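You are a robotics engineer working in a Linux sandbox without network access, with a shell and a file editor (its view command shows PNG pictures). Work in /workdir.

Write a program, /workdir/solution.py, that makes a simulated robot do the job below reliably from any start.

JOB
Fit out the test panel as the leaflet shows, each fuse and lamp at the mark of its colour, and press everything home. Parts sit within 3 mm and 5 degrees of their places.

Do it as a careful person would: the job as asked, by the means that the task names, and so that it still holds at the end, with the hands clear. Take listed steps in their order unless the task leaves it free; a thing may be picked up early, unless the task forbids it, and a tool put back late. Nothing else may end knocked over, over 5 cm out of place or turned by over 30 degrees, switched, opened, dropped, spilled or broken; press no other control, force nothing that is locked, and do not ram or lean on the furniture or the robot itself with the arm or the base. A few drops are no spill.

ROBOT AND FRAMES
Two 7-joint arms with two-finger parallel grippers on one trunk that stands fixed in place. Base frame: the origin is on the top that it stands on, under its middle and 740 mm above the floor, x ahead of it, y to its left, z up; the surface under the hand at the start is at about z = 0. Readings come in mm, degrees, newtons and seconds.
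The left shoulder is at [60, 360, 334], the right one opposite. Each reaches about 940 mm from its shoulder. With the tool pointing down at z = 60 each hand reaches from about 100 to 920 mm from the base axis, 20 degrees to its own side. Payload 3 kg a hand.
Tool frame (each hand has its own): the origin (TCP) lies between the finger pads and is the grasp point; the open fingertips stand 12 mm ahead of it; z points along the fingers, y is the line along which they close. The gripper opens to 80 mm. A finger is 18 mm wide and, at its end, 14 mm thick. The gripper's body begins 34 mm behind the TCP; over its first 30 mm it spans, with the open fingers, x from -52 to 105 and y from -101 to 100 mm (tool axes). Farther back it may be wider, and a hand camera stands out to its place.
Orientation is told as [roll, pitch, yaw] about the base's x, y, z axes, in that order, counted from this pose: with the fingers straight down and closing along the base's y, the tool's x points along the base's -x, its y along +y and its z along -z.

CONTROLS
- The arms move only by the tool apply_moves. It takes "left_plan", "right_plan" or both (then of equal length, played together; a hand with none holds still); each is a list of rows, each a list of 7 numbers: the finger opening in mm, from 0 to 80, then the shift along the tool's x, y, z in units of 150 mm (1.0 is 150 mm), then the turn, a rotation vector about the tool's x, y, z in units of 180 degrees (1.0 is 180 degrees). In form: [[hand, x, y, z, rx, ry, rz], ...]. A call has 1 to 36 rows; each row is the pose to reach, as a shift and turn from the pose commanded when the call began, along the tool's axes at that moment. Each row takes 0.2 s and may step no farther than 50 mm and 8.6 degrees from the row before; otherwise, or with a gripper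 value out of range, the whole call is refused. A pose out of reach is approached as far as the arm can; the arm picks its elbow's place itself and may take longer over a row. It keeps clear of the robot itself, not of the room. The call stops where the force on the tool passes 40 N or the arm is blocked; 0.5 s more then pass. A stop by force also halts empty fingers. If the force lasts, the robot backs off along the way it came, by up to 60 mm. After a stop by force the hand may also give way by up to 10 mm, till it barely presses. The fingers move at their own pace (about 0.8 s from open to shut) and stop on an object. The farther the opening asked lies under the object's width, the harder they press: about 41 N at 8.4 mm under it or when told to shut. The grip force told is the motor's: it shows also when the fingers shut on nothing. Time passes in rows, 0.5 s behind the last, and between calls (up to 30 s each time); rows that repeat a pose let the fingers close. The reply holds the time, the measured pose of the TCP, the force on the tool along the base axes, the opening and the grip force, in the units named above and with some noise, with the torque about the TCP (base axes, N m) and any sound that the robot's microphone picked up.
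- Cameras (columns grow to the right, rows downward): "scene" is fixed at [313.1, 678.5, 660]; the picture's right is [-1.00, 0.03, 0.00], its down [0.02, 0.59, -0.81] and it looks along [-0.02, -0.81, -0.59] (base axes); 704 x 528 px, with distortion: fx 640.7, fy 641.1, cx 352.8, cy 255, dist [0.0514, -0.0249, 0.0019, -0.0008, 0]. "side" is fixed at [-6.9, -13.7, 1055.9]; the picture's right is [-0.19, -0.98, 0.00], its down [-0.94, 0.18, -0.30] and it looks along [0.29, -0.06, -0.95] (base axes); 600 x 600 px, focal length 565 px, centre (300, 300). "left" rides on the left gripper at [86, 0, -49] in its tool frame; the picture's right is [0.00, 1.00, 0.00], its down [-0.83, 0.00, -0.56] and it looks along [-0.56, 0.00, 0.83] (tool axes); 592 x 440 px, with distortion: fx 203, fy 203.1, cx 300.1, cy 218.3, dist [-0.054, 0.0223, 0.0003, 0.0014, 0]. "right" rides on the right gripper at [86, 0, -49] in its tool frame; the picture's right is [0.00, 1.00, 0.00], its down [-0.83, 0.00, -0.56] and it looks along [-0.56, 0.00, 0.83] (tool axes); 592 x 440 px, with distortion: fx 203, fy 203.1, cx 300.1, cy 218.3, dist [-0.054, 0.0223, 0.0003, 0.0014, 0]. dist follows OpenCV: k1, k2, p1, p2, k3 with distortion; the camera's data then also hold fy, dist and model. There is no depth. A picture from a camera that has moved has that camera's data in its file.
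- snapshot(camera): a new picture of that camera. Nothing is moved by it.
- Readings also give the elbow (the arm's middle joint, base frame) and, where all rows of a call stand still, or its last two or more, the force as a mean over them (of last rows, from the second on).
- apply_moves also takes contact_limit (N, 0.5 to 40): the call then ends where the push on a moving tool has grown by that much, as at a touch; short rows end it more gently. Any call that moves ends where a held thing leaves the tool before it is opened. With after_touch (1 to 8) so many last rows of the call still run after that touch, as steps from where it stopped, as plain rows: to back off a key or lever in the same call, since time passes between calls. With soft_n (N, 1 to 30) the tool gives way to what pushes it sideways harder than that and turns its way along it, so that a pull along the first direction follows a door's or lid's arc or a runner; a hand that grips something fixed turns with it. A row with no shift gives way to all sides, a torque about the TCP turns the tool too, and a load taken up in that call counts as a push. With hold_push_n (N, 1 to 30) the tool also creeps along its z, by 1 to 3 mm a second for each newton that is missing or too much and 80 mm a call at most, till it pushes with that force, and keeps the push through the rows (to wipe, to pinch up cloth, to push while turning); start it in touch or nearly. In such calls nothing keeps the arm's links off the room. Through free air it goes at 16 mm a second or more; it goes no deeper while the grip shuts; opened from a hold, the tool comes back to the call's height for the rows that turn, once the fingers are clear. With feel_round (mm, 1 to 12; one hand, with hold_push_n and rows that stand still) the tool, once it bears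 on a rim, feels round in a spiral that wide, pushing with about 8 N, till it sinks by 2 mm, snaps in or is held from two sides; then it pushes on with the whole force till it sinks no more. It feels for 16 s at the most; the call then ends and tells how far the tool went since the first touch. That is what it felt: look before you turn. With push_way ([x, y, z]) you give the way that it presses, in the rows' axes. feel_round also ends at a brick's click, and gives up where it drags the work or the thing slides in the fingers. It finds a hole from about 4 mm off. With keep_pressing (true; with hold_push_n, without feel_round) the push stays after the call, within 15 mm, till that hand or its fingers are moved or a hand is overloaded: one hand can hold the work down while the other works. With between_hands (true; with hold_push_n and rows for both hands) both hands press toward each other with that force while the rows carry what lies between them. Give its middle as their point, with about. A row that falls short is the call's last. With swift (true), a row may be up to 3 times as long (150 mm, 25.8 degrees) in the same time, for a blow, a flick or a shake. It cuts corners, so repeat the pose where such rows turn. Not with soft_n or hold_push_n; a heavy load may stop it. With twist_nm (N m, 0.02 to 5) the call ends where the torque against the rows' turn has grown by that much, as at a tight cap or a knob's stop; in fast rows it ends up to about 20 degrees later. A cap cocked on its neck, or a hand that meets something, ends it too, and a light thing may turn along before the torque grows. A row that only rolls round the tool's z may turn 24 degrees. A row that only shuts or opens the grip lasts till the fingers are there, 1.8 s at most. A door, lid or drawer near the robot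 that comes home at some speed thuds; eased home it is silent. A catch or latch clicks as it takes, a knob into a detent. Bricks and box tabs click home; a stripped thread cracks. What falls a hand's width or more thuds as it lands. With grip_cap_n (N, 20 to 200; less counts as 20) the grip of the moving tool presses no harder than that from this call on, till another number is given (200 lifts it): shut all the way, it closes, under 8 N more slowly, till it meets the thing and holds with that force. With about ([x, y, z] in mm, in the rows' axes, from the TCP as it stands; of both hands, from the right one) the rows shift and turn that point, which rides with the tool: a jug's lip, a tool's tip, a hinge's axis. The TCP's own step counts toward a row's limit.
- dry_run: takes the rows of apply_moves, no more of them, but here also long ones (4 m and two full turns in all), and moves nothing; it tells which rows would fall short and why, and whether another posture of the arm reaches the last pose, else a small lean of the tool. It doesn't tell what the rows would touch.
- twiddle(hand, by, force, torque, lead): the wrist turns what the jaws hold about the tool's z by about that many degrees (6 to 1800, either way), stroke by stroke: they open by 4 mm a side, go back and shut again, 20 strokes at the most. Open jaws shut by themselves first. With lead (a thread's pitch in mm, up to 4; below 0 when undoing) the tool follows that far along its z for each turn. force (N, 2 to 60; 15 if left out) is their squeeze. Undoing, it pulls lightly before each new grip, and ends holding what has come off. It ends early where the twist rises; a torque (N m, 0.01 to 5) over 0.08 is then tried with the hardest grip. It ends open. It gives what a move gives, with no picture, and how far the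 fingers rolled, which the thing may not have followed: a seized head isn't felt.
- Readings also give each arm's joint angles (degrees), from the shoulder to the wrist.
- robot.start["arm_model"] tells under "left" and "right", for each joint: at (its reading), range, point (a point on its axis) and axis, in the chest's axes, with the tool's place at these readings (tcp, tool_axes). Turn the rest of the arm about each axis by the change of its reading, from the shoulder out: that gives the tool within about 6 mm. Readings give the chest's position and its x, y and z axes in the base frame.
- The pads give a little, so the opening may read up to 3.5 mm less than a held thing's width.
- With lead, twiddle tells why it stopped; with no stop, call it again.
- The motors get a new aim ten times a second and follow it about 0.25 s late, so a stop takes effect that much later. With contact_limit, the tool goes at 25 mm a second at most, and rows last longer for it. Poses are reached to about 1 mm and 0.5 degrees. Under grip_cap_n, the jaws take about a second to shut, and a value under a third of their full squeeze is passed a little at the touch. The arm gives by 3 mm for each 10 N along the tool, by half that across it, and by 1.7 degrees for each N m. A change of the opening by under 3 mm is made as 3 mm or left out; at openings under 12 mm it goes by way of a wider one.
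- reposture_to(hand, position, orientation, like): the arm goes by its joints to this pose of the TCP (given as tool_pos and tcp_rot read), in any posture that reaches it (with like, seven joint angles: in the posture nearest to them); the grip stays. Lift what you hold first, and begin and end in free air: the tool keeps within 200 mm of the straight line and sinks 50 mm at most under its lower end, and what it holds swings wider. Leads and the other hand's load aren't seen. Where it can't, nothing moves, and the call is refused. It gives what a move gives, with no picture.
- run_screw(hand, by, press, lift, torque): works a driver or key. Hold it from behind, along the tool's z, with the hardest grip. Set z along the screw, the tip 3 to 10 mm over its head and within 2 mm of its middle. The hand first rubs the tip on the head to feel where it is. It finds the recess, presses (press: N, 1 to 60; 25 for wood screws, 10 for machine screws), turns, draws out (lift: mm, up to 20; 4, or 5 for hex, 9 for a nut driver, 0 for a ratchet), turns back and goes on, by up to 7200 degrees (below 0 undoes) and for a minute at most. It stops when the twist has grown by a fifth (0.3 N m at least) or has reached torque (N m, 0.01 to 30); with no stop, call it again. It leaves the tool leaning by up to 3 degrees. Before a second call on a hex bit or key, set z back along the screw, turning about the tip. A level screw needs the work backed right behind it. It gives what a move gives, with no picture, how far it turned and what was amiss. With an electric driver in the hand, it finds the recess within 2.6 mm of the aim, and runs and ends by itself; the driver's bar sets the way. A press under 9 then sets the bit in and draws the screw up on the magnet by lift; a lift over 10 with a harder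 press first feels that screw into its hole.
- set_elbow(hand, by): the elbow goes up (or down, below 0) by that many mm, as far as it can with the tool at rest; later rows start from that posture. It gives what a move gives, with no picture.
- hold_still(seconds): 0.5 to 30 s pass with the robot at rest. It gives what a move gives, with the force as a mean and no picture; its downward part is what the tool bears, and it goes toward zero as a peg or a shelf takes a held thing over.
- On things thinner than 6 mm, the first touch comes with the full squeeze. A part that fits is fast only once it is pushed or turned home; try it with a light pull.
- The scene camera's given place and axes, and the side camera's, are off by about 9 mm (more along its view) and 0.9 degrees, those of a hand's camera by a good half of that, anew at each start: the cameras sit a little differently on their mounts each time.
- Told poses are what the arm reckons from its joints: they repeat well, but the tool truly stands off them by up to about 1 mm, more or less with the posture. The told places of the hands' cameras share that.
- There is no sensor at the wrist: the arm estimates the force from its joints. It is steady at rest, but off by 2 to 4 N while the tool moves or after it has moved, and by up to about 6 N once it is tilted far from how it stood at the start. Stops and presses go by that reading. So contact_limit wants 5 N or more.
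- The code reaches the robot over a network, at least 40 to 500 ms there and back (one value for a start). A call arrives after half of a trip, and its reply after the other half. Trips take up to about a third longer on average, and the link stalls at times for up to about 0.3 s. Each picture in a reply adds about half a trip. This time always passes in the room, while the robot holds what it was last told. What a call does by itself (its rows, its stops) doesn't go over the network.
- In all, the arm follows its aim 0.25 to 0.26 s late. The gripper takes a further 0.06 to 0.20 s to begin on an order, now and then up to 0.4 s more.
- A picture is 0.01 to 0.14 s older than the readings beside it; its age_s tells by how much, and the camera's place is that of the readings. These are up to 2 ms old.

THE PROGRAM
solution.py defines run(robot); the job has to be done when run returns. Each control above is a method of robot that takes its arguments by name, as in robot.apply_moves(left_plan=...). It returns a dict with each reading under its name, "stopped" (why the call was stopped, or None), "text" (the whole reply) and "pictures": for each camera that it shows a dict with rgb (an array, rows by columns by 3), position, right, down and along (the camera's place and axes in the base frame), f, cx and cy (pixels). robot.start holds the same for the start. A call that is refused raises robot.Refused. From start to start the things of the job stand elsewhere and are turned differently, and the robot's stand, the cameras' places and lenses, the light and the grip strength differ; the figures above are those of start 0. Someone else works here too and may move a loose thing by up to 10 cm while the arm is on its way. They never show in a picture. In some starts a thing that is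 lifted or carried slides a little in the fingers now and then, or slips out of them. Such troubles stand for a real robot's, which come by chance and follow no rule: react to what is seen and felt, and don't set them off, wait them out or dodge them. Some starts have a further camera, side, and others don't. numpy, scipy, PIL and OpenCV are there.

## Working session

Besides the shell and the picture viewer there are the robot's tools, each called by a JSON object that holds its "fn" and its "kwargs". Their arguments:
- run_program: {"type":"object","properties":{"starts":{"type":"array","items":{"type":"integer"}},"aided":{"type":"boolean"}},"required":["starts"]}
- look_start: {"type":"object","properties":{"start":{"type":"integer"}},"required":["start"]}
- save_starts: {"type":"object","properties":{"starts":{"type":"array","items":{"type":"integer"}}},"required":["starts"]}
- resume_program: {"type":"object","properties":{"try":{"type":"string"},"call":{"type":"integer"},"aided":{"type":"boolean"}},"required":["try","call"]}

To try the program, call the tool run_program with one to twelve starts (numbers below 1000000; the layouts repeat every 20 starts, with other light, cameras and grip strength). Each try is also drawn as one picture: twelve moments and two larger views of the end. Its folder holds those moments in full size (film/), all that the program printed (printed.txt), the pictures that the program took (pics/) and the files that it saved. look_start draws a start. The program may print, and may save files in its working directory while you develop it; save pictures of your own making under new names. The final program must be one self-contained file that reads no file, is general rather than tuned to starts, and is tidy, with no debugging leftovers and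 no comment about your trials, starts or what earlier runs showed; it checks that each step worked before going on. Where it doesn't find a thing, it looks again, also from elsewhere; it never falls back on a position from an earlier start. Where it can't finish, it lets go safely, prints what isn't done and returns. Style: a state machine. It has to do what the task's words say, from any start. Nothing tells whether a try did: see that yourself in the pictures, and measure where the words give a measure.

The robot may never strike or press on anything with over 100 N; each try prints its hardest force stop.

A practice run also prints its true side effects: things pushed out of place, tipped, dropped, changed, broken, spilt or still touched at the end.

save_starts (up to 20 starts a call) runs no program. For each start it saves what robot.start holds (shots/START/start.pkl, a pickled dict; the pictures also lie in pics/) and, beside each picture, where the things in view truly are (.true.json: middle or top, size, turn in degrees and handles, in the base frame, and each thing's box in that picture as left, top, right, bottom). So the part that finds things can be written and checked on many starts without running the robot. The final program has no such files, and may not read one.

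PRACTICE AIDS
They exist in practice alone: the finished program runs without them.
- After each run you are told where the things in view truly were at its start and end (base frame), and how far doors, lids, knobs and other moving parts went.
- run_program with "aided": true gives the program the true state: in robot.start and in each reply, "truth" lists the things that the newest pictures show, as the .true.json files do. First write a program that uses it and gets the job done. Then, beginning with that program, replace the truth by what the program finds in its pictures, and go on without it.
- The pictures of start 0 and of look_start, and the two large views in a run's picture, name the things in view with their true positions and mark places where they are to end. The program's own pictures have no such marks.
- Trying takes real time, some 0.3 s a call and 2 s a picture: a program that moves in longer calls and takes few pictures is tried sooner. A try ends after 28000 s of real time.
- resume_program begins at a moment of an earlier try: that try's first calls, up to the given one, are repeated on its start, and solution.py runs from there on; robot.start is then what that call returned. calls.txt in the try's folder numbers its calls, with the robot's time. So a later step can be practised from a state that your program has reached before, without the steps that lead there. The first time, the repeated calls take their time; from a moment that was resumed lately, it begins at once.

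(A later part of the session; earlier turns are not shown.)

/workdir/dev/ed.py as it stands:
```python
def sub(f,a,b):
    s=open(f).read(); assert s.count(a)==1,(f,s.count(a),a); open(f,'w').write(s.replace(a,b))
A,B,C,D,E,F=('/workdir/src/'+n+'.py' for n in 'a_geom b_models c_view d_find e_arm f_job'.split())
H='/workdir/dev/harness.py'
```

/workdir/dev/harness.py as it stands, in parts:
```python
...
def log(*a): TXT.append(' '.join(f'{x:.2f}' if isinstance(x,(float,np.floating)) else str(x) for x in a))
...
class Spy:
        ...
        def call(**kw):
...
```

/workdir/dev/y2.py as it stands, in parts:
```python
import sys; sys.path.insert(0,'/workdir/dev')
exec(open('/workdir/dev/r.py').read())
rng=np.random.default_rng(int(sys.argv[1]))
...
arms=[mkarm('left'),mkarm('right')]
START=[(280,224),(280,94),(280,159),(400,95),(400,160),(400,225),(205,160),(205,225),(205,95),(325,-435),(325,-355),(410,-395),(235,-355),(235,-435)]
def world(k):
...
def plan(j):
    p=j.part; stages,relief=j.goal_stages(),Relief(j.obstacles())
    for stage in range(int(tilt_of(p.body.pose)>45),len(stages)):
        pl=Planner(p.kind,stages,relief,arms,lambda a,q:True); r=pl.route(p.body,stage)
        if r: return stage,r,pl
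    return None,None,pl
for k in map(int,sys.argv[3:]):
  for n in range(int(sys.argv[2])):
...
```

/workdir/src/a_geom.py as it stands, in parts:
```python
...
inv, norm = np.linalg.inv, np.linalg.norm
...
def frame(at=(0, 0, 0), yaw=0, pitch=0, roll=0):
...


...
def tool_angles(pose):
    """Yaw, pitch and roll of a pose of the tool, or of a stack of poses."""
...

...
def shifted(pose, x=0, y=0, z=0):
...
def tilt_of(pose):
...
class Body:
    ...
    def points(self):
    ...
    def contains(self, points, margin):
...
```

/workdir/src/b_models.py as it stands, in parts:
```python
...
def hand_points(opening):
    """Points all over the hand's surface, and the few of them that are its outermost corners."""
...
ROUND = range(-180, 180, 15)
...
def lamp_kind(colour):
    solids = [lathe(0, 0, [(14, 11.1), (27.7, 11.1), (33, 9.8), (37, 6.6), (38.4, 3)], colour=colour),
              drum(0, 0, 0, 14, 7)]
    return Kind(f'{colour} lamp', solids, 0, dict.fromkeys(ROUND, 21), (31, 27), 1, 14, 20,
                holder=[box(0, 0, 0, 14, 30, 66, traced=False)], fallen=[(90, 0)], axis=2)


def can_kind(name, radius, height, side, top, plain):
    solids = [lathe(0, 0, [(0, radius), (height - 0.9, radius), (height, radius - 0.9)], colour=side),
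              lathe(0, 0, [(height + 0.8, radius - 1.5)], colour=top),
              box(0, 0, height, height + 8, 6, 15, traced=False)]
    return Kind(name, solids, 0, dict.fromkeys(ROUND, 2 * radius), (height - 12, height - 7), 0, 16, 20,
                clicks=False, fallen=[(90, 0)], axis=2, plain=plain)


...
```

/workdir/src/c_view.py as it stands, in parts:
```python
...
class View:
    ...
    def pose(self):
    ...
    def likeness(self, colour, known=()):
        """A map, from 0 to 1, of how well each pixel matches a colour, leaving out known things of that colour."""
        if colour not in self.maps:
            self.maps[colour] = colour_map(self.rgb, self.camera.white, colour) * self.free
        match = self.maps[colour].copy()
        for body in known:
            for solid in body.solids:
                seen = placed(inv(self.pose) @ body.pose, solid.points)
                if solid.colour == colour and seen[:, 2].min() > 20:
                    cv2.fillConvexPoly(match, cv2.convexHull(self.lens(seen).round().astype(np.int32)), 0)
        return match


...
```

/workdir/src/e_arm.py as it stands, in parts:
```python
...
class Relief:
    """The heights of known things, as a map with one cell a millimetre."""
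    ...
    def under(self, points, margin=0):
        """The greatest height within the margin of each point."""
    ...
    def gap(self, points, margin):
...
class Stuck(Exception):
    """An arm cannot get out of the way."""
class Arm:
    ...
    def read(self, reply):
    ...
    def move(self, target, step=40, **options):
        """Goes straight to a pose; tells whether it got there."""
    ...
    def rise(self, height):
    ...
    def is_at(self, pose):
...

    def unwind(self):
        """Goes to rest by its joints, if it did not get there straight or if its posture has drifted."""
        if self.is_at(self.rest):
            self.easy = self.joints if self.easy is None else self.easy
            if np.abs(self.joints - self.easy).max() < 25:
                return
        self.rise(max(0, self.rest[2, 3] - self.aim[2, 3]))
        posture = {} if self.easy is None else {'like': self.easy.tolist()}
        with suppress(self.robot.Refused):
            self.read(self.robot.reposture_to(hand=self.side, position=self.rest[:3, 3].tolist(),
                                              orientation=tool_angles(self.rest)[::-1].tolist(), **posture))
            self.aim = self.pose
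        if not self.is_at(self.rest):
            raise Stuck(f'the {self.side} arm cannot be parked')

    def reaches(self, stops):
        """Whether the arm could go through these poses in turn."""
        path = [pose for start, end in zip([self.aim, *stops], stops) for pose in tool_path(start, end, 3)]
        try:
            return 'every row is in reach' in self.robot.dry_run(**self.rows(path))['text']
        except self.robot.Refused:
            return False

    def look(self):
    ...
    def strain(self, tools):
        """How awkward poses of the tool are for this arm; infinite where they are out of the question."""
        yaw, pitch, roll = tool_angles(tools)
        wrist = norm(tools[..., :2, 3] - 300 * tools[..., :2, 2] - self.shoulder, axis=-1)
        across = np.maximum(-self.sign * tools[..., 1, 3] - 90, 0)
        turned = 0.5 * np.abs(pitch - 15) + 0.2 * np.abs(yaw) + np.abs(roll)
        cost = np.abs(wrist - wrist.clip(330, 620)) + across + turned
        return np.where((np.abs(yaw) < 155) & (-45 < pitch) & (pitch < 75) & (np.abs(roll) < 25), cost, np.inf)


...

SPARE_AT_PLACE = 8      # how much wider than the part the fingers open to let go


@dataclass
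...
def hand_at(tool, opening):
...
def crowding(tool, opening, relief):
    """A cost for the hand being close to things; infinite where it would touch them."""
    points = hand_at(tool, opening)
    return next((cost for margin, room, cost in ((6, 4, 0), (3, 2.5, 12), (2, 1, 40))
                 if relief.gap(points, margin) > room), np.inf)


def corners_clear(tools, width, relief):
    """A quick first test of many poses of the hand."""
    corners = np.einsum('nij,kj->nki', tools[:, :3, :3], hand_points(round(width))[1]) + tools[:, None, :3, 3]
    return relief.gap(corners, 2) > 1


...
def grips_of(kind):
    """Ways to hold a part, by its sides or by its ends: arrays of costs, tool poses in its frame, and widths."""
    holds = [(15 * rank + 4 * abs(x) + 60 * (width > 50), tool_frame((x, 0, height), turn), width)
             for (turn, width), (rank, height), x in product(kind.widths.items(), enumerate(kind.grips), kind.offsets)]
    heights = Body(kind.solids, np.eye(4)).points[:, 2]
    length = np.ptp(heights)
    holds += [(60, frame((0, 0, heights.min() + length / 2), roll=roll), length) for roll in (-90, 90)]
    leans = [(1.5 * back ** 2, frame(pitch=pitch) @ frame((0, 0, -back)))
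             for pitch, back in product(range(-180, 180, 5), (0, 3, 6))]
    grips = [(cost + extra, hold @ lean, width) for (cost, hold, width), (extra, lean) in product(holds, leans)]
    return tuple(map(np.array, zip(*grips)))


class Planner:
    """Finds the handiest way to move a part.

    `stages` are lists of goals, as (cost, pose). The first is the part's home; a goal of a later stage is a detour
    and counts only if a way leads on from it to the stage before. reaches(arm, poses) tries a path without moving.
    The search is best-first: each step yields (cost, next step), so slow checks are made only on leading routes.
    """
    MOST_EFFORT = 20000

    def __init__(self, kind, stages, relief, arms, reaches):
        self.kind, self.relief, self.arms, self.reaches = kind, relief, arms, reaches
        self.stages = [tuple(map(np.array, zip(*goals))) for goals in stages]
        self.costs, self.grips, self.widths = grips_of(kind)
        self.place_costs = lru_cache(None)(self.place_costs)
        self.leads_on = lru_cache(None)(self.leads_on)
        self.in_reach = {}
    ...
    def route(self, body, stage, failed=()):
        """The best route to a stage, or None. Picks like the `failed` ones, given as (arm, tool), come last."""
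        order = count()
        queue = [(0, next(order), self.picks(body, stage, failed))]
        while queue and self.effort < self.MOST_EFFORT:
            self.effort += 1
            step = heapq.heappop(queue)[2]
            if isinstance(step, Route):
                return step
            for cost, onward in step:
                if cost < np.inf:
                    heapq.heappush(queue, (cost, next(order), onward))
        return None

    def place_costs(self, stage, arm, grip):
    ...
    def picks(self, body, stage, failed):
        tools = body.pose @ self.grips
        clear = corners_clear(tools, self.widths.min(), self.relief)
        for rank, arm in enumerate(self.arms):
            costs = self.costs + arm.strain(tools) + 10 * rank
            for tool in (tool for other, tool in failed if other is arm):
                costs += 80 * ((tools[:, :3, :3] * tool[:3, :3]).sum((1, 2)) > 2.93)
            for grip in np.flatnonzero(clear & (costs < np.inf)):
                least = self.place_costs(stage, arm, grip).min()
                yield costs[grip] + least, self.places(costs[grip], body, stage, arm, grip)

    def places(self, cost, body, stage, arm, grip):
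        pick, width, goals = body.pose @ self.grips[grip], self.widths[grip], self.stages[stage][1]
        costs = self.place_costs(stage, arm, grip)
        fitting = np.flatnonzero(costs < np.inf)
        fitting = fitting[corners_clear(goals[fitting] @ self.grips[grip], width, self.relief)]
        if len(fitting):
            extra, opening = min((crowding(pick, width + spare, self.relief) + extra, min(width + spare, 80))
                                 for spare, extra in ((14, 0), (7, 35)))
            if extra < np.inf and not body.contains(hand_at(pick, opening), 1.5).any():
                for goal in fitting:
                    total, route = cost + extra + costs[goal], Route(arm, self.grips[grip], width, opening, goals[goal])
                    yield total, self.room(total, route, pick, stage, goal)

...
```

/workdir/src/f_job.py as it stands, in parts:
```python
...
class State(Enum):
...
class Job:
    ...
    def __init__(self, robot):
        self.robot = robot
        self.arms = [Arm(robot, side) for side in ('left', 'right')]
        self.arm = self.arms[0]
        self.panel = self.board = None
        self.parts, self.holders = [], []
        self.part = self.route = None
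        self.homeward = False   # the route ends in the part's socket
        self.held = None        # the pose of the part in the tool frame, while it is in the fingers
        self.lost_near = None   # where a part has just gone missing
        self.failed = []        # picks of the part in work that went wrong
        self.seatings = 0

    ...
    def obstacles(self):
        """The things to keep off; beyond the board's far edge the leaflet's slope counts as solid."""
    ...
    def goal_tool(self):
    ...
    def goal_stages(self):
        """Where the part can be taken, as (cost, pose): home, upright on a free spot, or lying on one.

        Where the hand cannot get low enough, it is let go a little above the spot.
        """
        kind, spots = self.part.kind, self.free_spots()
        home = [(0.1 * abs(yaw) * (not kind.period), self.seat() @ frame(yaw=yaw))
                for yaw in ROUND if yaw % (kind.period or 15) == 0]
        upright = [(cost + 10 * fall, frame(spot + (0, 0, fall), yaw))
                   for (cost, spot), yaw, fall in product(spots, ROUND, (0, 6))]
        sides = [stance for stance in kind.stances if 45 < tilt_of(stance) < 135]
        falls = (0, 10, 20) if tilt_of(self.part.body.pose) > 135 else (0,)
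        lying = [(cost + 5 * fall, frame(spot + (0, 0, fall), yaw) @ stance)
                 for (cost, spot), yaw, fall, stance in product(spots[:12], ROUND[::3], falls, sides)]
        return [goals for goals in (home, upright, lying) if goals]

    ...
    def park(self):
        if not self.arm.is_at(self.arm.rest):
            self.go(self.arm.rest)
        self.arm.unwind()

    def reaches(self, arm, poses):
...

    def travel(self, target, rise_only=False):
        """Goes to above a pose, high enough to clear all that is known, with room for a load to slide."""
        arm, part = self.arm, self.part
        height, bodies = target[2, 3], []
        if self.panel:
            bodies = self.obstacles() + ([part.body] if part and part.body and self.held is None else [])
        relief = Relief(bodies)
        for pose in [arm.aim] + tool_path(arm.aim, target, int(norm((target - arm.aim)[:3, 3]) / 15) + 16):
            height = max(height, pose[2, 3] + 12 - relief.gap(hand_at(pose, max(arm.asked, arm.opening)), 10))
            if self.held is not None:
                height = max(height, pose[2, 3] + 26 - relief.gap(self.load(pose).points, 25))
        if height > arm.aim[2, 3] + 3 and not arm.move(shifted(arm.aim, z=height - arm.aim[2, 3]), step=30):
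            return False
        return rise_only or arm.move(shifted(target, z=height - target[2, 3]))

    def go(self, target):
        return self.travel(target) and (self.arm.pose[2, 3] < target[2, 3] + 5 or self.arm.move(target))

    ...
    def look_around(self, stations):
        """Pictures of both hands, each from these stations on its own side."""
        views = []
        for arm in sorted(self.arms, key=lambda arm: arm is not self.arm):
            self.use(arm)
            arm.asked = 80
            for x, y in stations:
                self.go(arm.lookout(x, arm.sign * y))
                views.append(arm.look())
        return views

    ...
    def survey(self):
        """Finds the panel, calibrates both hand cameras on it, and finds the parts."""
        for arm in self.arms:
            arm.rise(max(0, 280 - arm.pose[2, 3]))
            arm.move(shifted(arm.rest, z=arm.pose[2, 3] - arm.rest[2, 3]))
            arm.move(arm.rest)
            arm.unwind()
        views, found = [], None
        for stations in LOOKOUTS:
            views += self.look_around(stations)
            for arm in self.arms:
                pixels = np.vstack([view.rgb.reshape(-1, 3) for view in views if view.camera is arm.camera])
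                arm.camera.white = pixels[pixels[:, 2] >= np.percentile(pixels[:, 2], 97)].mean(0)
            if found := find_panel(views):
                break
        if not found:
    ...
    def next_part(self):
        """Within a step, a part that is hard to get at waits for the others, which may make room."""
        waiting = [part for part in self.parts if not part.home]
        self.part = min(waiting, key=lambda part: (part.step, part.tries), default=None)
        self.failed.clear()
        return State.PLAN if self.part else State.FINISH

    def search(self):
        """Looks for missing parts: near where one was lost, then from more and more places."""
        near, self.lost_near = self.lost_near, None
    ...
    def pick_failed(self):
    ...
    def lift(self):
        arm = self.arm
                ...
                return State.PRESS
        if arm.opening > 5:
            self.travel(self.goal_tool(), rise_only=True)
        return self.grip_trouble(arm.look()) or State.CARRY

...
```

```bash
cd /workdir; cat > dev/ev.sh <<'E'
#!/bin/bash
# ev.sh run 'from pattern' nth count : events only
f=/workdir/runs/$1/log.txt
n=$(grep -n -E "$2" $f | sed -n "${3:-1}p" | cut -d: -f1)
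tail -n +$n $f | grep -E "^ +(pic|route|follow|found|lose|taken|held|INJECT|REPOST|GIVEUP)|^##.*(set_down|put_back|dropped|release)|short|stopped|blocked" | sed -E "s/ J \[[^]]*\]//; s/np.float64//g; s/array//g; s/stopped in row ([0-9]+) \([a-z]+ hand\): the force on the tool changed.*/TOUCH\1/; s/\{'contact_limit': ([0-9]+)\}/c\1/; s/ +/ /g; s/\[ /[/g; s/\.,/,/g; s/\.\]/]/g; s/, /,/g; s/ t [0-9.]+ call.*//" | grep -v "^ dry" | awk '/^ pic/{p=$2; next} /^ (held|follow|taken)/{print p":"$0; next} {print}' | cut -c1-${5:-150} | head -${4:-40}
E
chmod +x dev/ev.sh; dev/ev.sh 020_start2 '## big capacitor plan' 2 36; echo; dev/ev.sh 020_start2 '## relay dropped' 2 48
```

```text
 route (417,95,29 t90 h-2) stage 1 dry 0 effort 1 None
 route (417,95,29 t90 h-2) stage 2 dry 29 effort 2215 ('left',35,49,([426,95,29,-2,10,0]),([388,345,17,-45,10,0]))
241: follow 2 (313,21,51 t129 h-18~) off 129.43 score 0.73
 route (313,21,51 t129 h-18~) stage 1 dry 0 effort 1 None
 route (313,21,51 t129 h-18~) stage 2 dry 19 effort 2308 ('left',35,49,([321,19,48,-15,15,-6]),([389,173,31,90,-25,0]))
243: follow 2 (314,22,51 t90 h-18) off 1.94 score 0.07
 lose big capacitor 0.07
 found big capacitor None
 found big capacitor (324,-326,29 t90 h-87)
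 route (324,-326,29 t90 h-87) stage 1 dry 0 effort 35 None
 route (324,-326,29 t90 h-87) stage 2 dry 9 effort 815 ('right',35,49,([325,-333,31,93,25,0]),([309,-620,20,0,25,-0]))
 mv 858 r 3 [306.2 -334.5 91.5] [-0.1 24.9 92.7] F [1.1 0.1 -0.2] w 48.70 right hand out of reach,approached as far as the arm can: row 2 (row 2: the 
 route (324,-326,29 t90 h-87) stage 1 dry 0 effort 35 None
 mv 867 r 6 [306.2 -334.4 93.1] [0. 24.9 92.7] F [0.5 0.7 -1.7] w 48.70 right hand out of reach,approached as far as the arm can: row 1 (row 1: the ar
 mv 868 r 11 [306.2 -334.4 93. ] [0. 24.9 92.7] F [0.5 0.8 -1.7] w 48.70 right hand out of reach,approached as far as the arm can: row 1 (row 1: the a
 REPOSTURE right 
 route (324,-326,29 t90 h-87) stage 2 dry 37 effort 15286 ('right',35,49,([325,-333,31,93,25,0]),([323,-654,20,45,25,-0]))
 mv 899 r 3 [313.1 -333.8 91. ] [0.1 24.9 92.6] F [0.5 -0.5 -0.6] w 48.70 right hand out of reach,approached as far as the arm can: row 2 (row 2: join
 route (324,-326,29 t90 h-87) stage 1 dry 0 effort 35 None
 REPOSTURE right 
 route (324,-326,29 t90 h-87) stage 2 dry 31 effort 15219 ('right',35,49,([326,-335,34,-87,0,-15]),([394,-654,23,-45,-0,-15]))
 mv 931 r 16 [311.6 -348.3 107.5] [0.1 7.9 -74.8] F [-0.5 -0.6 -0.6] w 48.70 right hand out of reach,approached as far as the arm can: row 14 (row 14:
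 route (324,-326,29 t90 h-87) stage 1 dry 0 effort 35 None
 route (324,-326,29 t90 h-87) stage 2 dry 10 effort 930 ('right',35,49,([325,-334,35,93,5,0]),([308,-620,23,0,5,-0]))
 mv 946 r 3 [310.8 -335.3 88.5] [-0.1 5. 92.5] F [0.8 -0.9 0.4] w 48.70 right hand out of reach,approached as far as the arm can: row 2 (row 2: joint 
 route (324,-326,29 t90 h-87) stage 1 dry 0 effort 35 None
 mv 953 r 7 [311.3 -335.3 88.1] [0. 5. 92.5] F [0. -1.1 -0.2] w 48.70 right hand out of reach,approached as far as the arm can: row 1 (row 1: the arm 
 mv 954 r 12 [311.3 -335.3 88.1] [0. 5. 92.5] F [-0.2 -0.9 -0.1] w 48.70 right hand out of reach,approached as far as the arm can: row 1 (row 1: the a
 REPOSTURE right 
 route (324,-326,29 t90 h-87) stage 2 dry 23 effort 14452 ('right',35,49,([326,-335,34,93,-0,15]),([323,-656,23,45,0,15]))
 mv 973 r 3 [331.6 -334.1 85. ] [0. 5.4 92.5] F [0.7 -0.9 0.8] w 48.70 right hand out of reach,approached as far as the arm can: row 1 (row 1: the arm
 route (324,-326,29 t90 h-87) stage 1 dry 0 effort 35 None
 mv 983 r 7 [331.8 -334.3 87.2] [0. 5.3 92.5] F [0.5 -1. -0.6] w 48.70 right hand out of reach,approached as far as the arm can: row 1 (row 1: the arm
 mv 984 r 12 [331.8 -334.4 87.2] [0. 5.4 92.5] F [0.6 -1. -0.5] w 48.70 right hand out of reach,approached as far as the arm can: row 1 (row 1: the ar
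 REPOSTURE right 
 route (324,-326,29 t90 h-87) stage 2 dry 32 effort 15379 ('right',35,49,([325,-333,31,93,25,0]),([323,-654,20,45,25,-0]))

## relay dropped
 found relay (266,-399,28 t107 h-71~)
 route (266,-399,28 t107 h-71~) stage 1 dry 0 effort 1 None
 route (266,-399,28 t107 h-71~) stage 2 dry 9 effort 808 ('right',33,47,([265,-396,31,-71,37,-1]),([360,-522,28,-90,20,-0]))
313: follow 2 (267,-399,28 t107 h-70~) off 1.07 score 0.69
314: taken score 0.84
315: held True [-36.4 0.9 8.4 -81.7 81.9 -59.4]
## relay set_down
316: held True [-37.2 0.8 -3.1 -69.8 68.5 -68.6]
 mv 1320 r 13 c6 [358.4 -522.2 28.1] [0.5 19.6 -90.9] F [0.9 -1.1 1.1] w 33.20 TOUCH11
 route (360,-526,25 t90 h-90~) stage 1 dry 6 effort 467 ('right',33,47,([360,-523,27,-90,55,-0]),([356,-620,38,15,-35,0]))
318: follow 2 (352,-529,33 t90 h180~) off 11.26 score 0.87
 route (352,-529,33 t90 h180~) stage 1 dry 6 effort 476 ('right',27,41,([357,-529,33,-0,-20,0]),([360,-485,47,-60,70,0]))
320: follow 2 (353,-531,17 t90 h179) off 16.12 score 0.15
 lose relay 0.15
 found relay (357,-532,17 t110 h-91~)
 route (357,-532,17 t110 h-91~) stage 1 dry 0 effort 1 None
 route (357,-532,17 t110 h-91~) stage 2 dry 13 effort 1149 ('right',33,47,([357,-528,22,89,-5,0]),([324,-485,28,0,15,0]))
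325: follow 2 (356,-533,16 t114 h-90~) off 0.71 score 0.74
326: taken score 0.71
327: held True [34.7 2. 11.9 87.3 -85.4 -55.6]
## relay set_down
328: held True [36.5 1.8 -3.4 69.6 -68.4 -68.7]
 mv 1378 r 11 c6 [323.2 -486.1 28.2] [0. 15.5 -1.1] F [1.5 -0.8 1.2] w 33.20 TOUCH11
 route (319,-485,25 t90 h180~) stage 1 dry 13 effort 863 ('right',33,47,([323,-485,28,-0,-20,0]),([361,-487,48,-60,70,0]))
330: follow 2 (318,-484,25 t90 h179) off 0.72 score 0.69
331: taken score 0.50
332: held True [38.1 0.9 -1.8 69.7 -69.9 -69. ]
## relay set_down
333: held True [-2.1 1.3 -37.3 0.3 -0.1 -90.3]
 mv 1408 r 13 c6 [359.7 -486.4 48.1] [0.9 71.3 -59.4] F [0.6 -0.7 2.9] w 33.20 TOUCH11
 route (360,-484,52 t0 h-150~) stage 0 dry 7 effort 387 ('right',33,47,([360,-485,56,-60,25,0]),([219,-239,83,90,25,0]))
335: follow 2 (360,-483,52 t0 h-151) off 0.86 score 0.71
336: taken score 0.81
337: held True [0.3 0.9 -46.5 -0.4 -0.4 -89.9]
 mv 1430 r 22 [233.9 -264.2 131.8] [0.8 25. 76. ] F [0.6 -1.4 -1.2] w 33.20 right hand out of reach,approached as far as the arm can: row 20 (row 20: 
338: held True [0.1 1.1 -46.4 -0.3 -0.1 -90. ]
 mv 1432 r 3 [235. -264. 131.9] [0.7 25.1 76.4] F [0.4 -1. -1.2] w 33.20 right hand out of reach,approached as far as the arm can: row 1 (row 1: joint
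339: held True [0.1 1. -46.4 -0.4 -0.2 -90.1]
 mv 1434 r 3 [234.6 -262.8 131.6] [0.7 25.1 76.9] F [-0.1 -1.6 -0.7] w 33.20 right hand out of reach,approached as far as the arm can: row 1 (row 1: j
340: held True [0.1 1. -46.4 -0.4 -0.2 -90.2]
## relay put_back
 mv 1436 r 20 [253.2 -293.9 130.1] [1. 25.2 57.9] F [-0.5 -1.2 -0.8] w 33.20 right hand out of reach,approached as far as the arm can: row 3 (row 3: t
 mv 1438 r 13 c6 [253. -294. 69.9] [1.1 25.2 57.9] F [0.4 0.5 1.5] w 33.20 TOUCH11
 REPOSTURE right 
 route (252,-293,64 t0 h-33~) stage 0 dry 89 effort 4159 ('left',27,41,([252,-293,59,-32,-10,-0]),([219,-241,73,0,-10,-0]))
342: follow 2 (240,-321,33 t74 h-105~) off 43.48 score 0.90
 mv 1534 l 6 [266. -272.5 197.4] [0.1 4.9 -32.5] F [1.4 -0.7 -1.2] w 40.70 left hand out of reach,approached as far as the arm can: row 4 (row 4: the 
```

```bash
cd /workdir; grep -hE "mv (857|858|867|899|931|946|973|1425|1427|1428|1430|1432|1436|1534) " runs/020_start2/log.txt | sed -E 's/ +/ /g; s/F \[[^]]*\] w [0-9.]+//; s/(right|left) hand out of reach, approached as far as the arm can://' | cut -c1-230; grep -h "dry" runs/020_start2/log.txt | grep -v route | cut -c1-110 | sed -E 's/[0-9]+/N/g' | sort | uniq -c | sort -rn | head -8
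```

```text
 mv 857 r 2 [ 349.5 -331.3 90.4] [-0.1 24.9 92.2]  J [ 12 -4 -2 168 -53 32 -32] 
 mv 858 r 3 [ 306.2 -334.5 91.5] [-0.1 24.9 92.7]  J [ 50 -13 -41 174 -63 38 -24]  row 2 (row 2: the arm would meet the robot's body; short by 6.0 mm and 0.0 degrees)
 mv 867 r 6 [ 306.2 -334.4 93.1] [ 0. 24.9 92.7]  J [ 55 -15 -46 174 -64 40 -24]  row 1 (row 1: the arm would meet the robot's body; short by 28.0 mm and 0.0 degrees)
 mv 899 r 3 [ 313.1 -333.8 91. ] [ 0.1 24.9 92.6]  J [ 17 -9 -5 174 -55 32 -30]  row 2 (row 2: joint 4 at its end (1 is at the shoulder); short by 14.0 mm and 0.0 degrees)
 mv 931 r 16 [ 311.6 -348.3 107.5] [ 0.1 7.9 -74.8]  J [-59 -59 84 174 84 67 21]  row 14 (row 14: joint 4 at its end (1 is at the shoulder); short by 15.0 mm and 7.0 degrees)
 mv 946 r 3 [ 310.8 -335.3 88.5] [-0.1 5. 92.5]  J [ -50 -57 94 174 86 53 -133]  row 2 (row 2: joint 4 at its end (1 is at the shoulder); short by 12.0 mm and 0.0 degrees)
 mv 973 r 3 [ 331.6 -334.1 85. ] [ 0. 5.4 92.5]  J [ 53 -10 -60 174 -54 18 -46]  row 1 (row 1: the arm would meet the robot's body; short by 5.0 mm and 0.0 degrees)
 mv 1427 r 6 {'contact_limit': 9} [ 360.9 -484.1 74.6] [ 0.2 24.9 -60.8]  J [ 54 36 -74 150 58 63 -11] 
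 mv 1428 r 3 [ 360.3 -484.9 130.9] [ 0.2 25. -60.8]  J [ 68 34 -92 152 50 69 -6] 
 mv 1430 r 22 [ 233.9 -264.2 131.8] [ 0.8 25. 76. ]  J [164 87 -88 172 66 90 -84]  row 20 (row 20: joint 1, 4 at its end (1 is at the shoulder); short by 14.0 mm and 7.0 degrees)
 mv 1432 r 3 [ 235. -264. 131.9] [ 0.7 25.1 76.4]  J [164 87 -88 172 66 90 -84]  row 1 (row 1: joint 1, 4 at its end (1 is at the shoulder); short by 13.0 mm and 7.0 degrees)
 mv 1436 r 20 [ 253.2 -293.9 130.1] [ 1. 25.2 57.9]  J [148 82 -90 170 64 89 -78]  row 3 (row 3: the arm would meet the robot's body; short by 4.0 mm and 2.0 degrees)
 mv 1534 l 6 [ 266. -272.5 197.4] [ 0.1 4.9 -32.5]  J [ 31 42 50 94 -31 64 57]  row 4 (row 4: the arm would meet the other arm; short by 15.0 mm and 0.0 degrees)
    374      dry every row is in reach
     56      dry right hand would fall short: row N, N, N, N, N, N (row N: the arm would meet the robot's body; short
     29      dry right hand would fall short: row N, N, N, N, N (row N: the arm would meet the robot's body; short by
     23      dry left hand would fall short: row N, N, N, N (row N: the arm would meet the other arm; short by N.N 
     16      dry left hand would fall short: row N, N, N, N (row N: the arm would meet the other arm; short by N.N m
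     16      dry left hand would fall short: row N, N, N, N (row N: joint N at its end (N is at the shoulder); short 
     15      dry right hand would fall short: row N, N, N, N (row N: joint N at its end (N is at the shoulder); short
     14      dry right hand would fall short: row N, N, N, N (row N: joint N, N at its end (N is at the shoulder); sh
```

```bash
cd /workdir; cat > dev/p2.py <<'E'
import sys; sys.path.insert(0,'/workdir/dev')
from ed import *
sub(E,"""        cost = np.abs(wrist - wrist.clip(330, 620)) + across + turned
""","""        cost = np.abs(wrist - wrist.clip(330, 620)) + 3 * np.maximum(315 - wrist, 0) + across + turned
""")
s=open(E).read()
a,b=s.index("    def unwind(self):"),s.index("    def reaches(self, stops)")
s=s[:a]+'''    def unwind(self):
        """Rises, and goes to rest by its joints, into the posture that it first had there."""
        outward = self.aim[:2, 3] - self.shoulder
        if not self.rise(max(0, self.rest[2, 3] - self.aim[2, 3])):
            self.move(shifted(self.aim, *50 * outward / norm(outward), self.rest[2, 3] - self.aim[2, 3]))
        posture = {} if self.easy is None else {'like': self.easy.tolist()}
        with suppress(self.robot.Refused):
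            self.read(self.robot.reposture_to(hand=self.side, position=self.rest[:3, 3].tolist(),
                                              orientation=tool_angles(self.rest)[::-1].tolist(), **posture))
            self.aim = self.pose

'''+s[b:]
open(E,'w').write(s)
sub(F,"""        if not self.arm.is_at(self.arm.rest):
            self.go(self.arm.rest)
        self.arm.unwind()
""","""        arm = self.arm
        if not arm.is_at(arm.rest):
            self.go(arm.rest)
        if not arm.is_at(arm.rest) or np.abs(arm.joints - arm.easy).max() > 25:
            arm.unwind()
        if not arm.is_at(arm.rest):
            raise Stuck(f'the {arm.side} arm cannot be parked')
""")
sub(F,"""            arm.move(arm.rest)
            arm.unwind()
""","""            if not arm.move(arm.rest):
                arm.unwind()
            arm.easy = arm.joints
""")
sub(F,"    def travel(self, target, rise_only=False):","    def cross(self, target, rise_only=False):")
sub(F,"""    def go(self, target):
        return self.travel(target) and""","""    def travel(self, target):
        \"\"\"As cross; if the arm runs into its limits, it unwinds and sets out once more.\"\"\"
        if self.cross(target):
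            return True
        if self.arm.stopped:
            return False
        self.arm.unwind()
        return not self.arm.stopped and self.cross(target)

    def go(self, target):
        return self.cross(target) and""")
sub(F,"self.travel(self.goal_tool(), rise_only=True)","self.cross(self.goal_tool(), rise_only=True)")
sub(F,"""            views = []
            for side in (0,) if part.sure and part.body.level else (-25, 25):
                if not self.travel(hover @ frame((0, side, 0))):
                    return self.pick_failed()
                views.append(arm.look())
""","""            if not self.travel(hover):
                return self.pick_failed()
            views = [arm.look()]
            for side in () if part.sure and part.body.level else (-30, 30):
                self.cross(hover @ frame((0, side, 0)))
                views.append(arm.look())
""")
sub(F,"""        self.failed.clear()
        return State.PLAN

    def put_back""","""        self.failed.clear()
        self.park()
        return State.PLAN

    def put_back""")
sub(F,"""        sides = [stance for stance in kind.stances if 45 < tilt_of(stance) < 135]
""","""        sides = [shifted(stance, *-Body(kind.solids, stance).points.mean(0)[:2])
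                 for stance in kind.stances if 45 < tilt_of(stance) < 135]
""")
sub(F,"""                 for (cost, spot), yaw, fall, stance in product(spots[:12], ROUND[::3], falls, sides)]""","""                 for (cost, spot), yaw, fall, stance in product(spots[:12], ROUND[::3], falls, sides)]""")
sub(C,"""                if solid.colour == colour and seen[:, 2].min() > 20:""","""                if (solid.colour == colour or {solid.colour, colour} == {'white', 'grey'}) and seen[:, 2].min() > 20:""")
E
python dev/p2.py; cat > dev/y8.py <<'E'
import sys
src=open('/workdir/dev/y2.py').read(); sys.argv=['',5,0]; exec(src[:src.index('for k in map')])
def pickable(j,grips,level,spares):
    p=j.part; rel=Relief(j.obstacles()); costs,G,W=grips; tools=p.body.pose@G
    st=np.minimum(arms[0].strain(tools),arms[1].strain(tools))+costs
    ids=np.flatnonzero(st<400); 
    ok=np.zeros(len(G),bool)
    for w in np.unique(W):
        m=ids[W[ids]==w]
        if len(m):
            c=np.einsum('nij,kj->nki',tools[m,:3,:3],hand_points(round(w))[1])+tools[m,None,:3,3]; ok[m]=rel.gap(c,level[0])>level[1]
    for g in sorted(np.flatnonzero(ok),key=lambda g:st[g]):
        pts=hand_at(tools[g],W[g]+spares)
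        if rel.gap(pts,level[0])>level[1] and not p.body.contains(pts,1.0).any(): return True
    return False
def more(kind,xs,backs):
    c,G,W=grips_of(kind); m=np.arange(len(c))%3==0
    out=[(c[m]+40*(x!=0)+5*b,G[m]@frame((x,0,-b)),W[m]) for x in xs for b in backs]
    return tuple(np.concatenate(z) for z in zip(*out))
cases=[]
for k in (1,2,3,4,6,7,9,10,11,12):
  for n in range(14):
    j=world(k); p=j.part; rel=Relief(j.obstacles()); x0=np.array(START[k])
    while True:
        st=p.kind.stances; st=st[rng.integers(len(st)>1,len(st))]
        if tilt_of(st)>135: continue
        xy=x0+rng.normal(0,35,2); g=rel.under(np.r_[xy,0])
        b=Body(p.kind.solids,frame((*xy,g),rng.uniform(-180,180))@st,True)
        pts=np.vstack([b.points,(b.points+b.middle)/2,(b.points+np.roll(b.points,1,0))/2])
        if g in (0,12) and (rel.under(pts,1)<=g).all() and rel.under(b.middle)==g: p.body=b; break
    if not pickable(j,grips_of(p.kind),(2,1),7): cases.append(j)
print(len(cases),'of 140',[j.part.kind.name[-5:] for j in cases])
for name,f in [('margin1',lambda j:pickable(j,grips_of(j.part.kind),(1,.5),5)),('margin0',lambda j:pickable(j,grips_of(j.part.kind),(0,0),4)),
   ('x6',lambda j:pickable(j,more(j.part.kind,(0,-6,6),(0,3,6)),(2,1),7)),
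   ('x6 x12',lambda j:pickable(j,more(j.part.kind,(0,-6,6,-12,12),(0,3,6)),(2,1),7)),
   ('back9,12',lambda j:pickable(j,more(j.part.kind,(0,),(0,3,6,9,12)),(2,1),7)),
   ('x6 back9 m1',lambda j:pickable(j,more(j.part.kind,(0,-6,6),(0,3,6,9)),(1,.5),5))]:
    print(name,''.join('#' if f(j) else '.' for j in cases),flush=True)
E
timeout 580 python dev/y8.py
```

```text
32 of 140 [' fuse', ' fuse', ' fuse', ' fuse', ' fuse', ' fuse', ' fuse', ' fuse', ' fuse', ' fuse', ' fuse', ' fuse', ' lamp', ' lamp', ' lamp', ' lamp', ' lamp', ' lamp', ' lamp', ' lamp', ' lamp', ' lamp', ' lamp', ' lamp', 'citor', 'citor', 'citor', 'citor', 'relay', 'relay', 'relay', 'relay']
margin1 .#..#.#...#..#...#.#...#.....##.
margin0 .##.###.#.##.#..##.###.#.....##.
x6 ...##...#.##.#...#.###.#.....##.
x6 x12 .####.###.##.#.#.#.#####..##.##.
back9,12 .#.##..#####.#..##.######..#..#.
x6 back9 m1 #######.######...#.######.##.##.
```

```bash
cd /workdir; cat > dev/p3.py <<'E'
import sys; sys.path.insert(0,'/workdir/dev')
from ed import *
sub(E,"""SPARE_AT_PLACE = 8      # how much wider than the part the fingers open to let go
""","""SPARE_AT_PLACE = 8      # how much wider than the part the fingers open to let go
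LAST_RESORT = 1000      # the cost of a poor grip or a narrow margin, good enough for a detour only
""")
sub(E,"""    return next((cost for margin, room, cost in ((6, 4, 0), (3, 2.5, 12), (2, 1, 40))
                 if relief.gap(points, margin) > room), np.inf)""","""    return next((cost for margin, room, cost in ((6, 4, 0), (3, 2.5, 12), (2, 1, 40), (1, 0.5, LAST_RESORT))
                 if relief.gap(points, margin) > room), np.inf)""")
sub(E,"return relief.gap(corners, 2) > 1","return relief.gap(corners, 1) > 0.5")
sub(E,"""    leans = [(1.5 * back ** 2, frame(pitch=pitch) @ frame((0, 0, -back)))
             for pitch, back in product(range(-180, 180, 5), (0, 3, 6))]""","""    leans = [(1.5 * back ** 2 + LAST_RESORT * bool(back > 6 or aside), frame(pitch=pitch) @ frame((aside, 0, -back)))
             for pitch, back, aside in product(range(-180, 180, 5), (0, 3, 6, 9), (0, -6, 6))]""")
sub(E,"""                if cost < np.inf:
                    heapq""","""                if cost < (np.inf if stage else LAST_RESORT):
                    heapq""")
sub(E,"""                least = self.place_costs(stage, arm, grip).min()
                yield costs[grip] + least, self.places(costs[grip], body, stage, arm, grip)
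""","""                yield costs[grip], self.outlook(costs[grip], body, stage, arm, grip)

    def outlook(self, cost, body, stage, arm, grip):
        yield cost + self.place_costs(stage, arm, grip).min(), self.places(cost, body, stage, arm, grip)
""")
sub(E,"for spare, extra in ((14, 0), (7, 35)))","for spare, extra in ((14, 0), (7, 35), (5, LAST_RESORT)))")
sub(E,"MOST_EFFORT = 20000","MOST_EFFORT = 40000")
sub(B,"(31, 27), 1, 14, 20","(31, 27, 21), 1, 14, 20")
sub(B,"(height - 12, height - 7), 0, 16, 20,","(height - 12, height - 7, height / 2),\n                0, 16, 20,")
sub(B,"\n                clicks=False, fallen"," clicks=False, fallen")
E
python dev/p3.py; sed -i 's/    for stage in range(int(tilt_of(p.body.pose)>45),len(stages)):/    for stage in range(int(tilt_of(p.body.pose)>45),len(stages)):/' dev/y2.py; (timeout 550 python dev/y2.py 0 1 0 1 2 3 6 7 8 9 10 11 12 13 > /tmp/o1 2>&1 ;  timeout 300 python dev/y2.py 1 4 0 6 >> /tmp/o1 2>&1) & timeout 550 python dev/y2.py 2 3 9 11 12 > /tmp/o2 2>&1; wait; cat /tmp/o1 /tmp/o2
```

```text
blue fuse (280,224,24 t0 h0) | 0l w13+14 [0,15]>[241,-114,65,0,15] 1s
yellow fuse (280,94,24 t0 h0) | 0l w13+14 [0,5]>[240,-56,62,0,5] 1s
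red fuse (280,159,24 t0 h0) | 0l w13+14 [0,10]>[241,2,65,0,10] 1s
fuse cover (400,95,34 t0 h0) | 0r w34+14 [0,15]>[240,-114,68,0,15] 1s
blue lamp (205,160,42 t0 h0) | 0l w21+14 [-15,20]>[338,-114,68,0,20] 1s
yellow lamp (205,225,42 t0 h0) | 0l w21+14 [0,30]>[340,-56,71,0,30] 1s
red lamp (205,95,42 t0 h0) | 0l w21+14 [-30,15]>[338,2,68,0,15] 1s
small capacitor (325,-435,45 t0 h0) | 0r w26+14 [-15,15]>[338,-242,74,0,15] 1s
big capacitor (325,-355,53 t0 h0) | 0r w35+14 [-15,15]>[338,-178,86,0,15] 1s
knob (410,-395,30 t0 h0) | 0r w31+14 [0,15]>[280,-210,77,-15,15] 15s
relay (235,-355,54 t0 h0) | 0r w27+14 [0,30]>[218,-178,74,0,30] 0s
relay (235,-435,54 t0 h0) | 0r w27+14 [0,30]>[220,-242,77,0,30] 0s
blue fuse (294,257,19 t0 h-128) | 0r w13+14 [-128,10]>[241,-114,68,0,10] 2s
blue fuse (228,260,19 t0 h-28) | 1l w13+14 [-28,20]>[376,380,19,0,20] | 0l w13+14 [0,5]>[240,-114,65,0,5] 7s
blue fuse (259,247,19 t0 h18) | 1l w13+14 [18,45]>[369,372,17,-30,45] | 0l w13+14 [-30,5]>[240,-114,65,0,5] 4s
blue fuse (251,217,19 t0 h-71) | 1l w51+7 [19,25]>[358,380,18,0,25] | 0l w13+14 [90,15]>[242,-114,68,0,15] 8s
blue lamp (174,180,23 t90 h90) | 2r w38+14 [0,5]>[356,-624,17,0,5] | 1r w21+14 [-90,-20]>[420,-490,45,-120,70] | 0r w21+14 [0,15]>[338,-114,68,0,15] 5s
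blue lamp (126,92,11 t90 h15) | 2r w21+14 [15,5]>[361,-626,17,-45,5] | 1r w21+14 [135,-20]>[420,-490,45,-120,70] | 0r w21+14 [0,15]>[338,-114,68,0,15] 6s
blue lamp (261,132,23 t90 h-15) NONE e1393 4s
blue lamp (143,222,11 t90 h117) | 1r w21+5 [-68,-19]>[417,-494,40,-120,70] | 0r w21+14 [0,15]>[338,-114,68,0,15] 3s
small capacitor (320,-425,25 t90 h113) | 2r w26+14 [-67,25]>[359,-620,18,0,25] | 1r w26+14 [0,-20]>[358,-615,40,60,70] | 0r w26+14 [0,15]>[338,-242,74,0,15] 5s
small capacitor (317,-437,25 t90 h-81) | 1r w26+14 [99,-30]>[358,-616,41,60,60] | 0r w26+14 [0,15]>[338,-242,74,0,15] 2s
small capacitor (283,-423,25 t90 h-126) | 1r w26+7 [49,-19]>[360,-495,41,-75,70] | 0r w26+14 [0,15]>[338,-242,74,0,15] 2s
knob (378,-377,20 t180 h-132) | 2r w31+14 [-132,-25]>[390,-490,39,-90,65] | 1r w31+14 [-90,-25]>[391,-488,38,-75,65] | 0r w31+14 [0,15]>[280,-210,77,-15,15] 53s
knob (444,-429,28 t60 h-39) | 1r w31+14 [-26,23]>[390,-428,42,90,-35] | 0r w31+14 [0,15]>[280,-210,77,-15,15] 13s
knob (430,-376,28 t90 h141) | 1r w31+14 [-39,-20]>[391,-488,39,-75,70] | 0r w31+14 [0,15]>[280,-210,77,-15,15] 13s
relay (306,-367,26 t90 h-25) | 1r w33+14 [155,-25]>[359,-396,49,-60,65] | 0r w33+14 [-60,20]>[218,-178,74,90,20] 1s
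relay (270,-400,25 t180 h158) | 2r w33+14 [68,50]>[356,-478,48,90,-40] | 1r w33+14 [90,50]>[356,-488,53,60,-40] | 0r w33+14 [-120,25]>[218,-178,74,90,25] 1s
relay (307,-426,26 t90 h-91) | 1r w33+7 [-91,55]>[345,-623,47,15,-35] | 0r w27+14 [105,20]>[218,-178,74,0,20] 1s
```

```bash
cd /workdir && ls && wc -l src/*.py && cat dev/build.sh && ls runs | tail -5
```

```text
dev
pics
runs
shots
solution.py
src
start0
  160 src/a_geom.py
  149 src/b_models.py
  228 src/c_view.py
  197 src/d_find.py
  262 src/e_arm.py
  641 src/f_job.py
 1637 total
#!/bin/bash
# build.sh [extra dev files]: clean program when called with "clean"
cd /workdir
if [ "$1" = clean ]; then cat src/*.py > solution.py; else cat src/*.py dev/harness.py "$@" > solution.py; fi
python -c "import ast;ast.parse(open('solution.py').read())" && wc -l solution.py
018_start0
019_start0
019_start12
020_start12
020_start2
```

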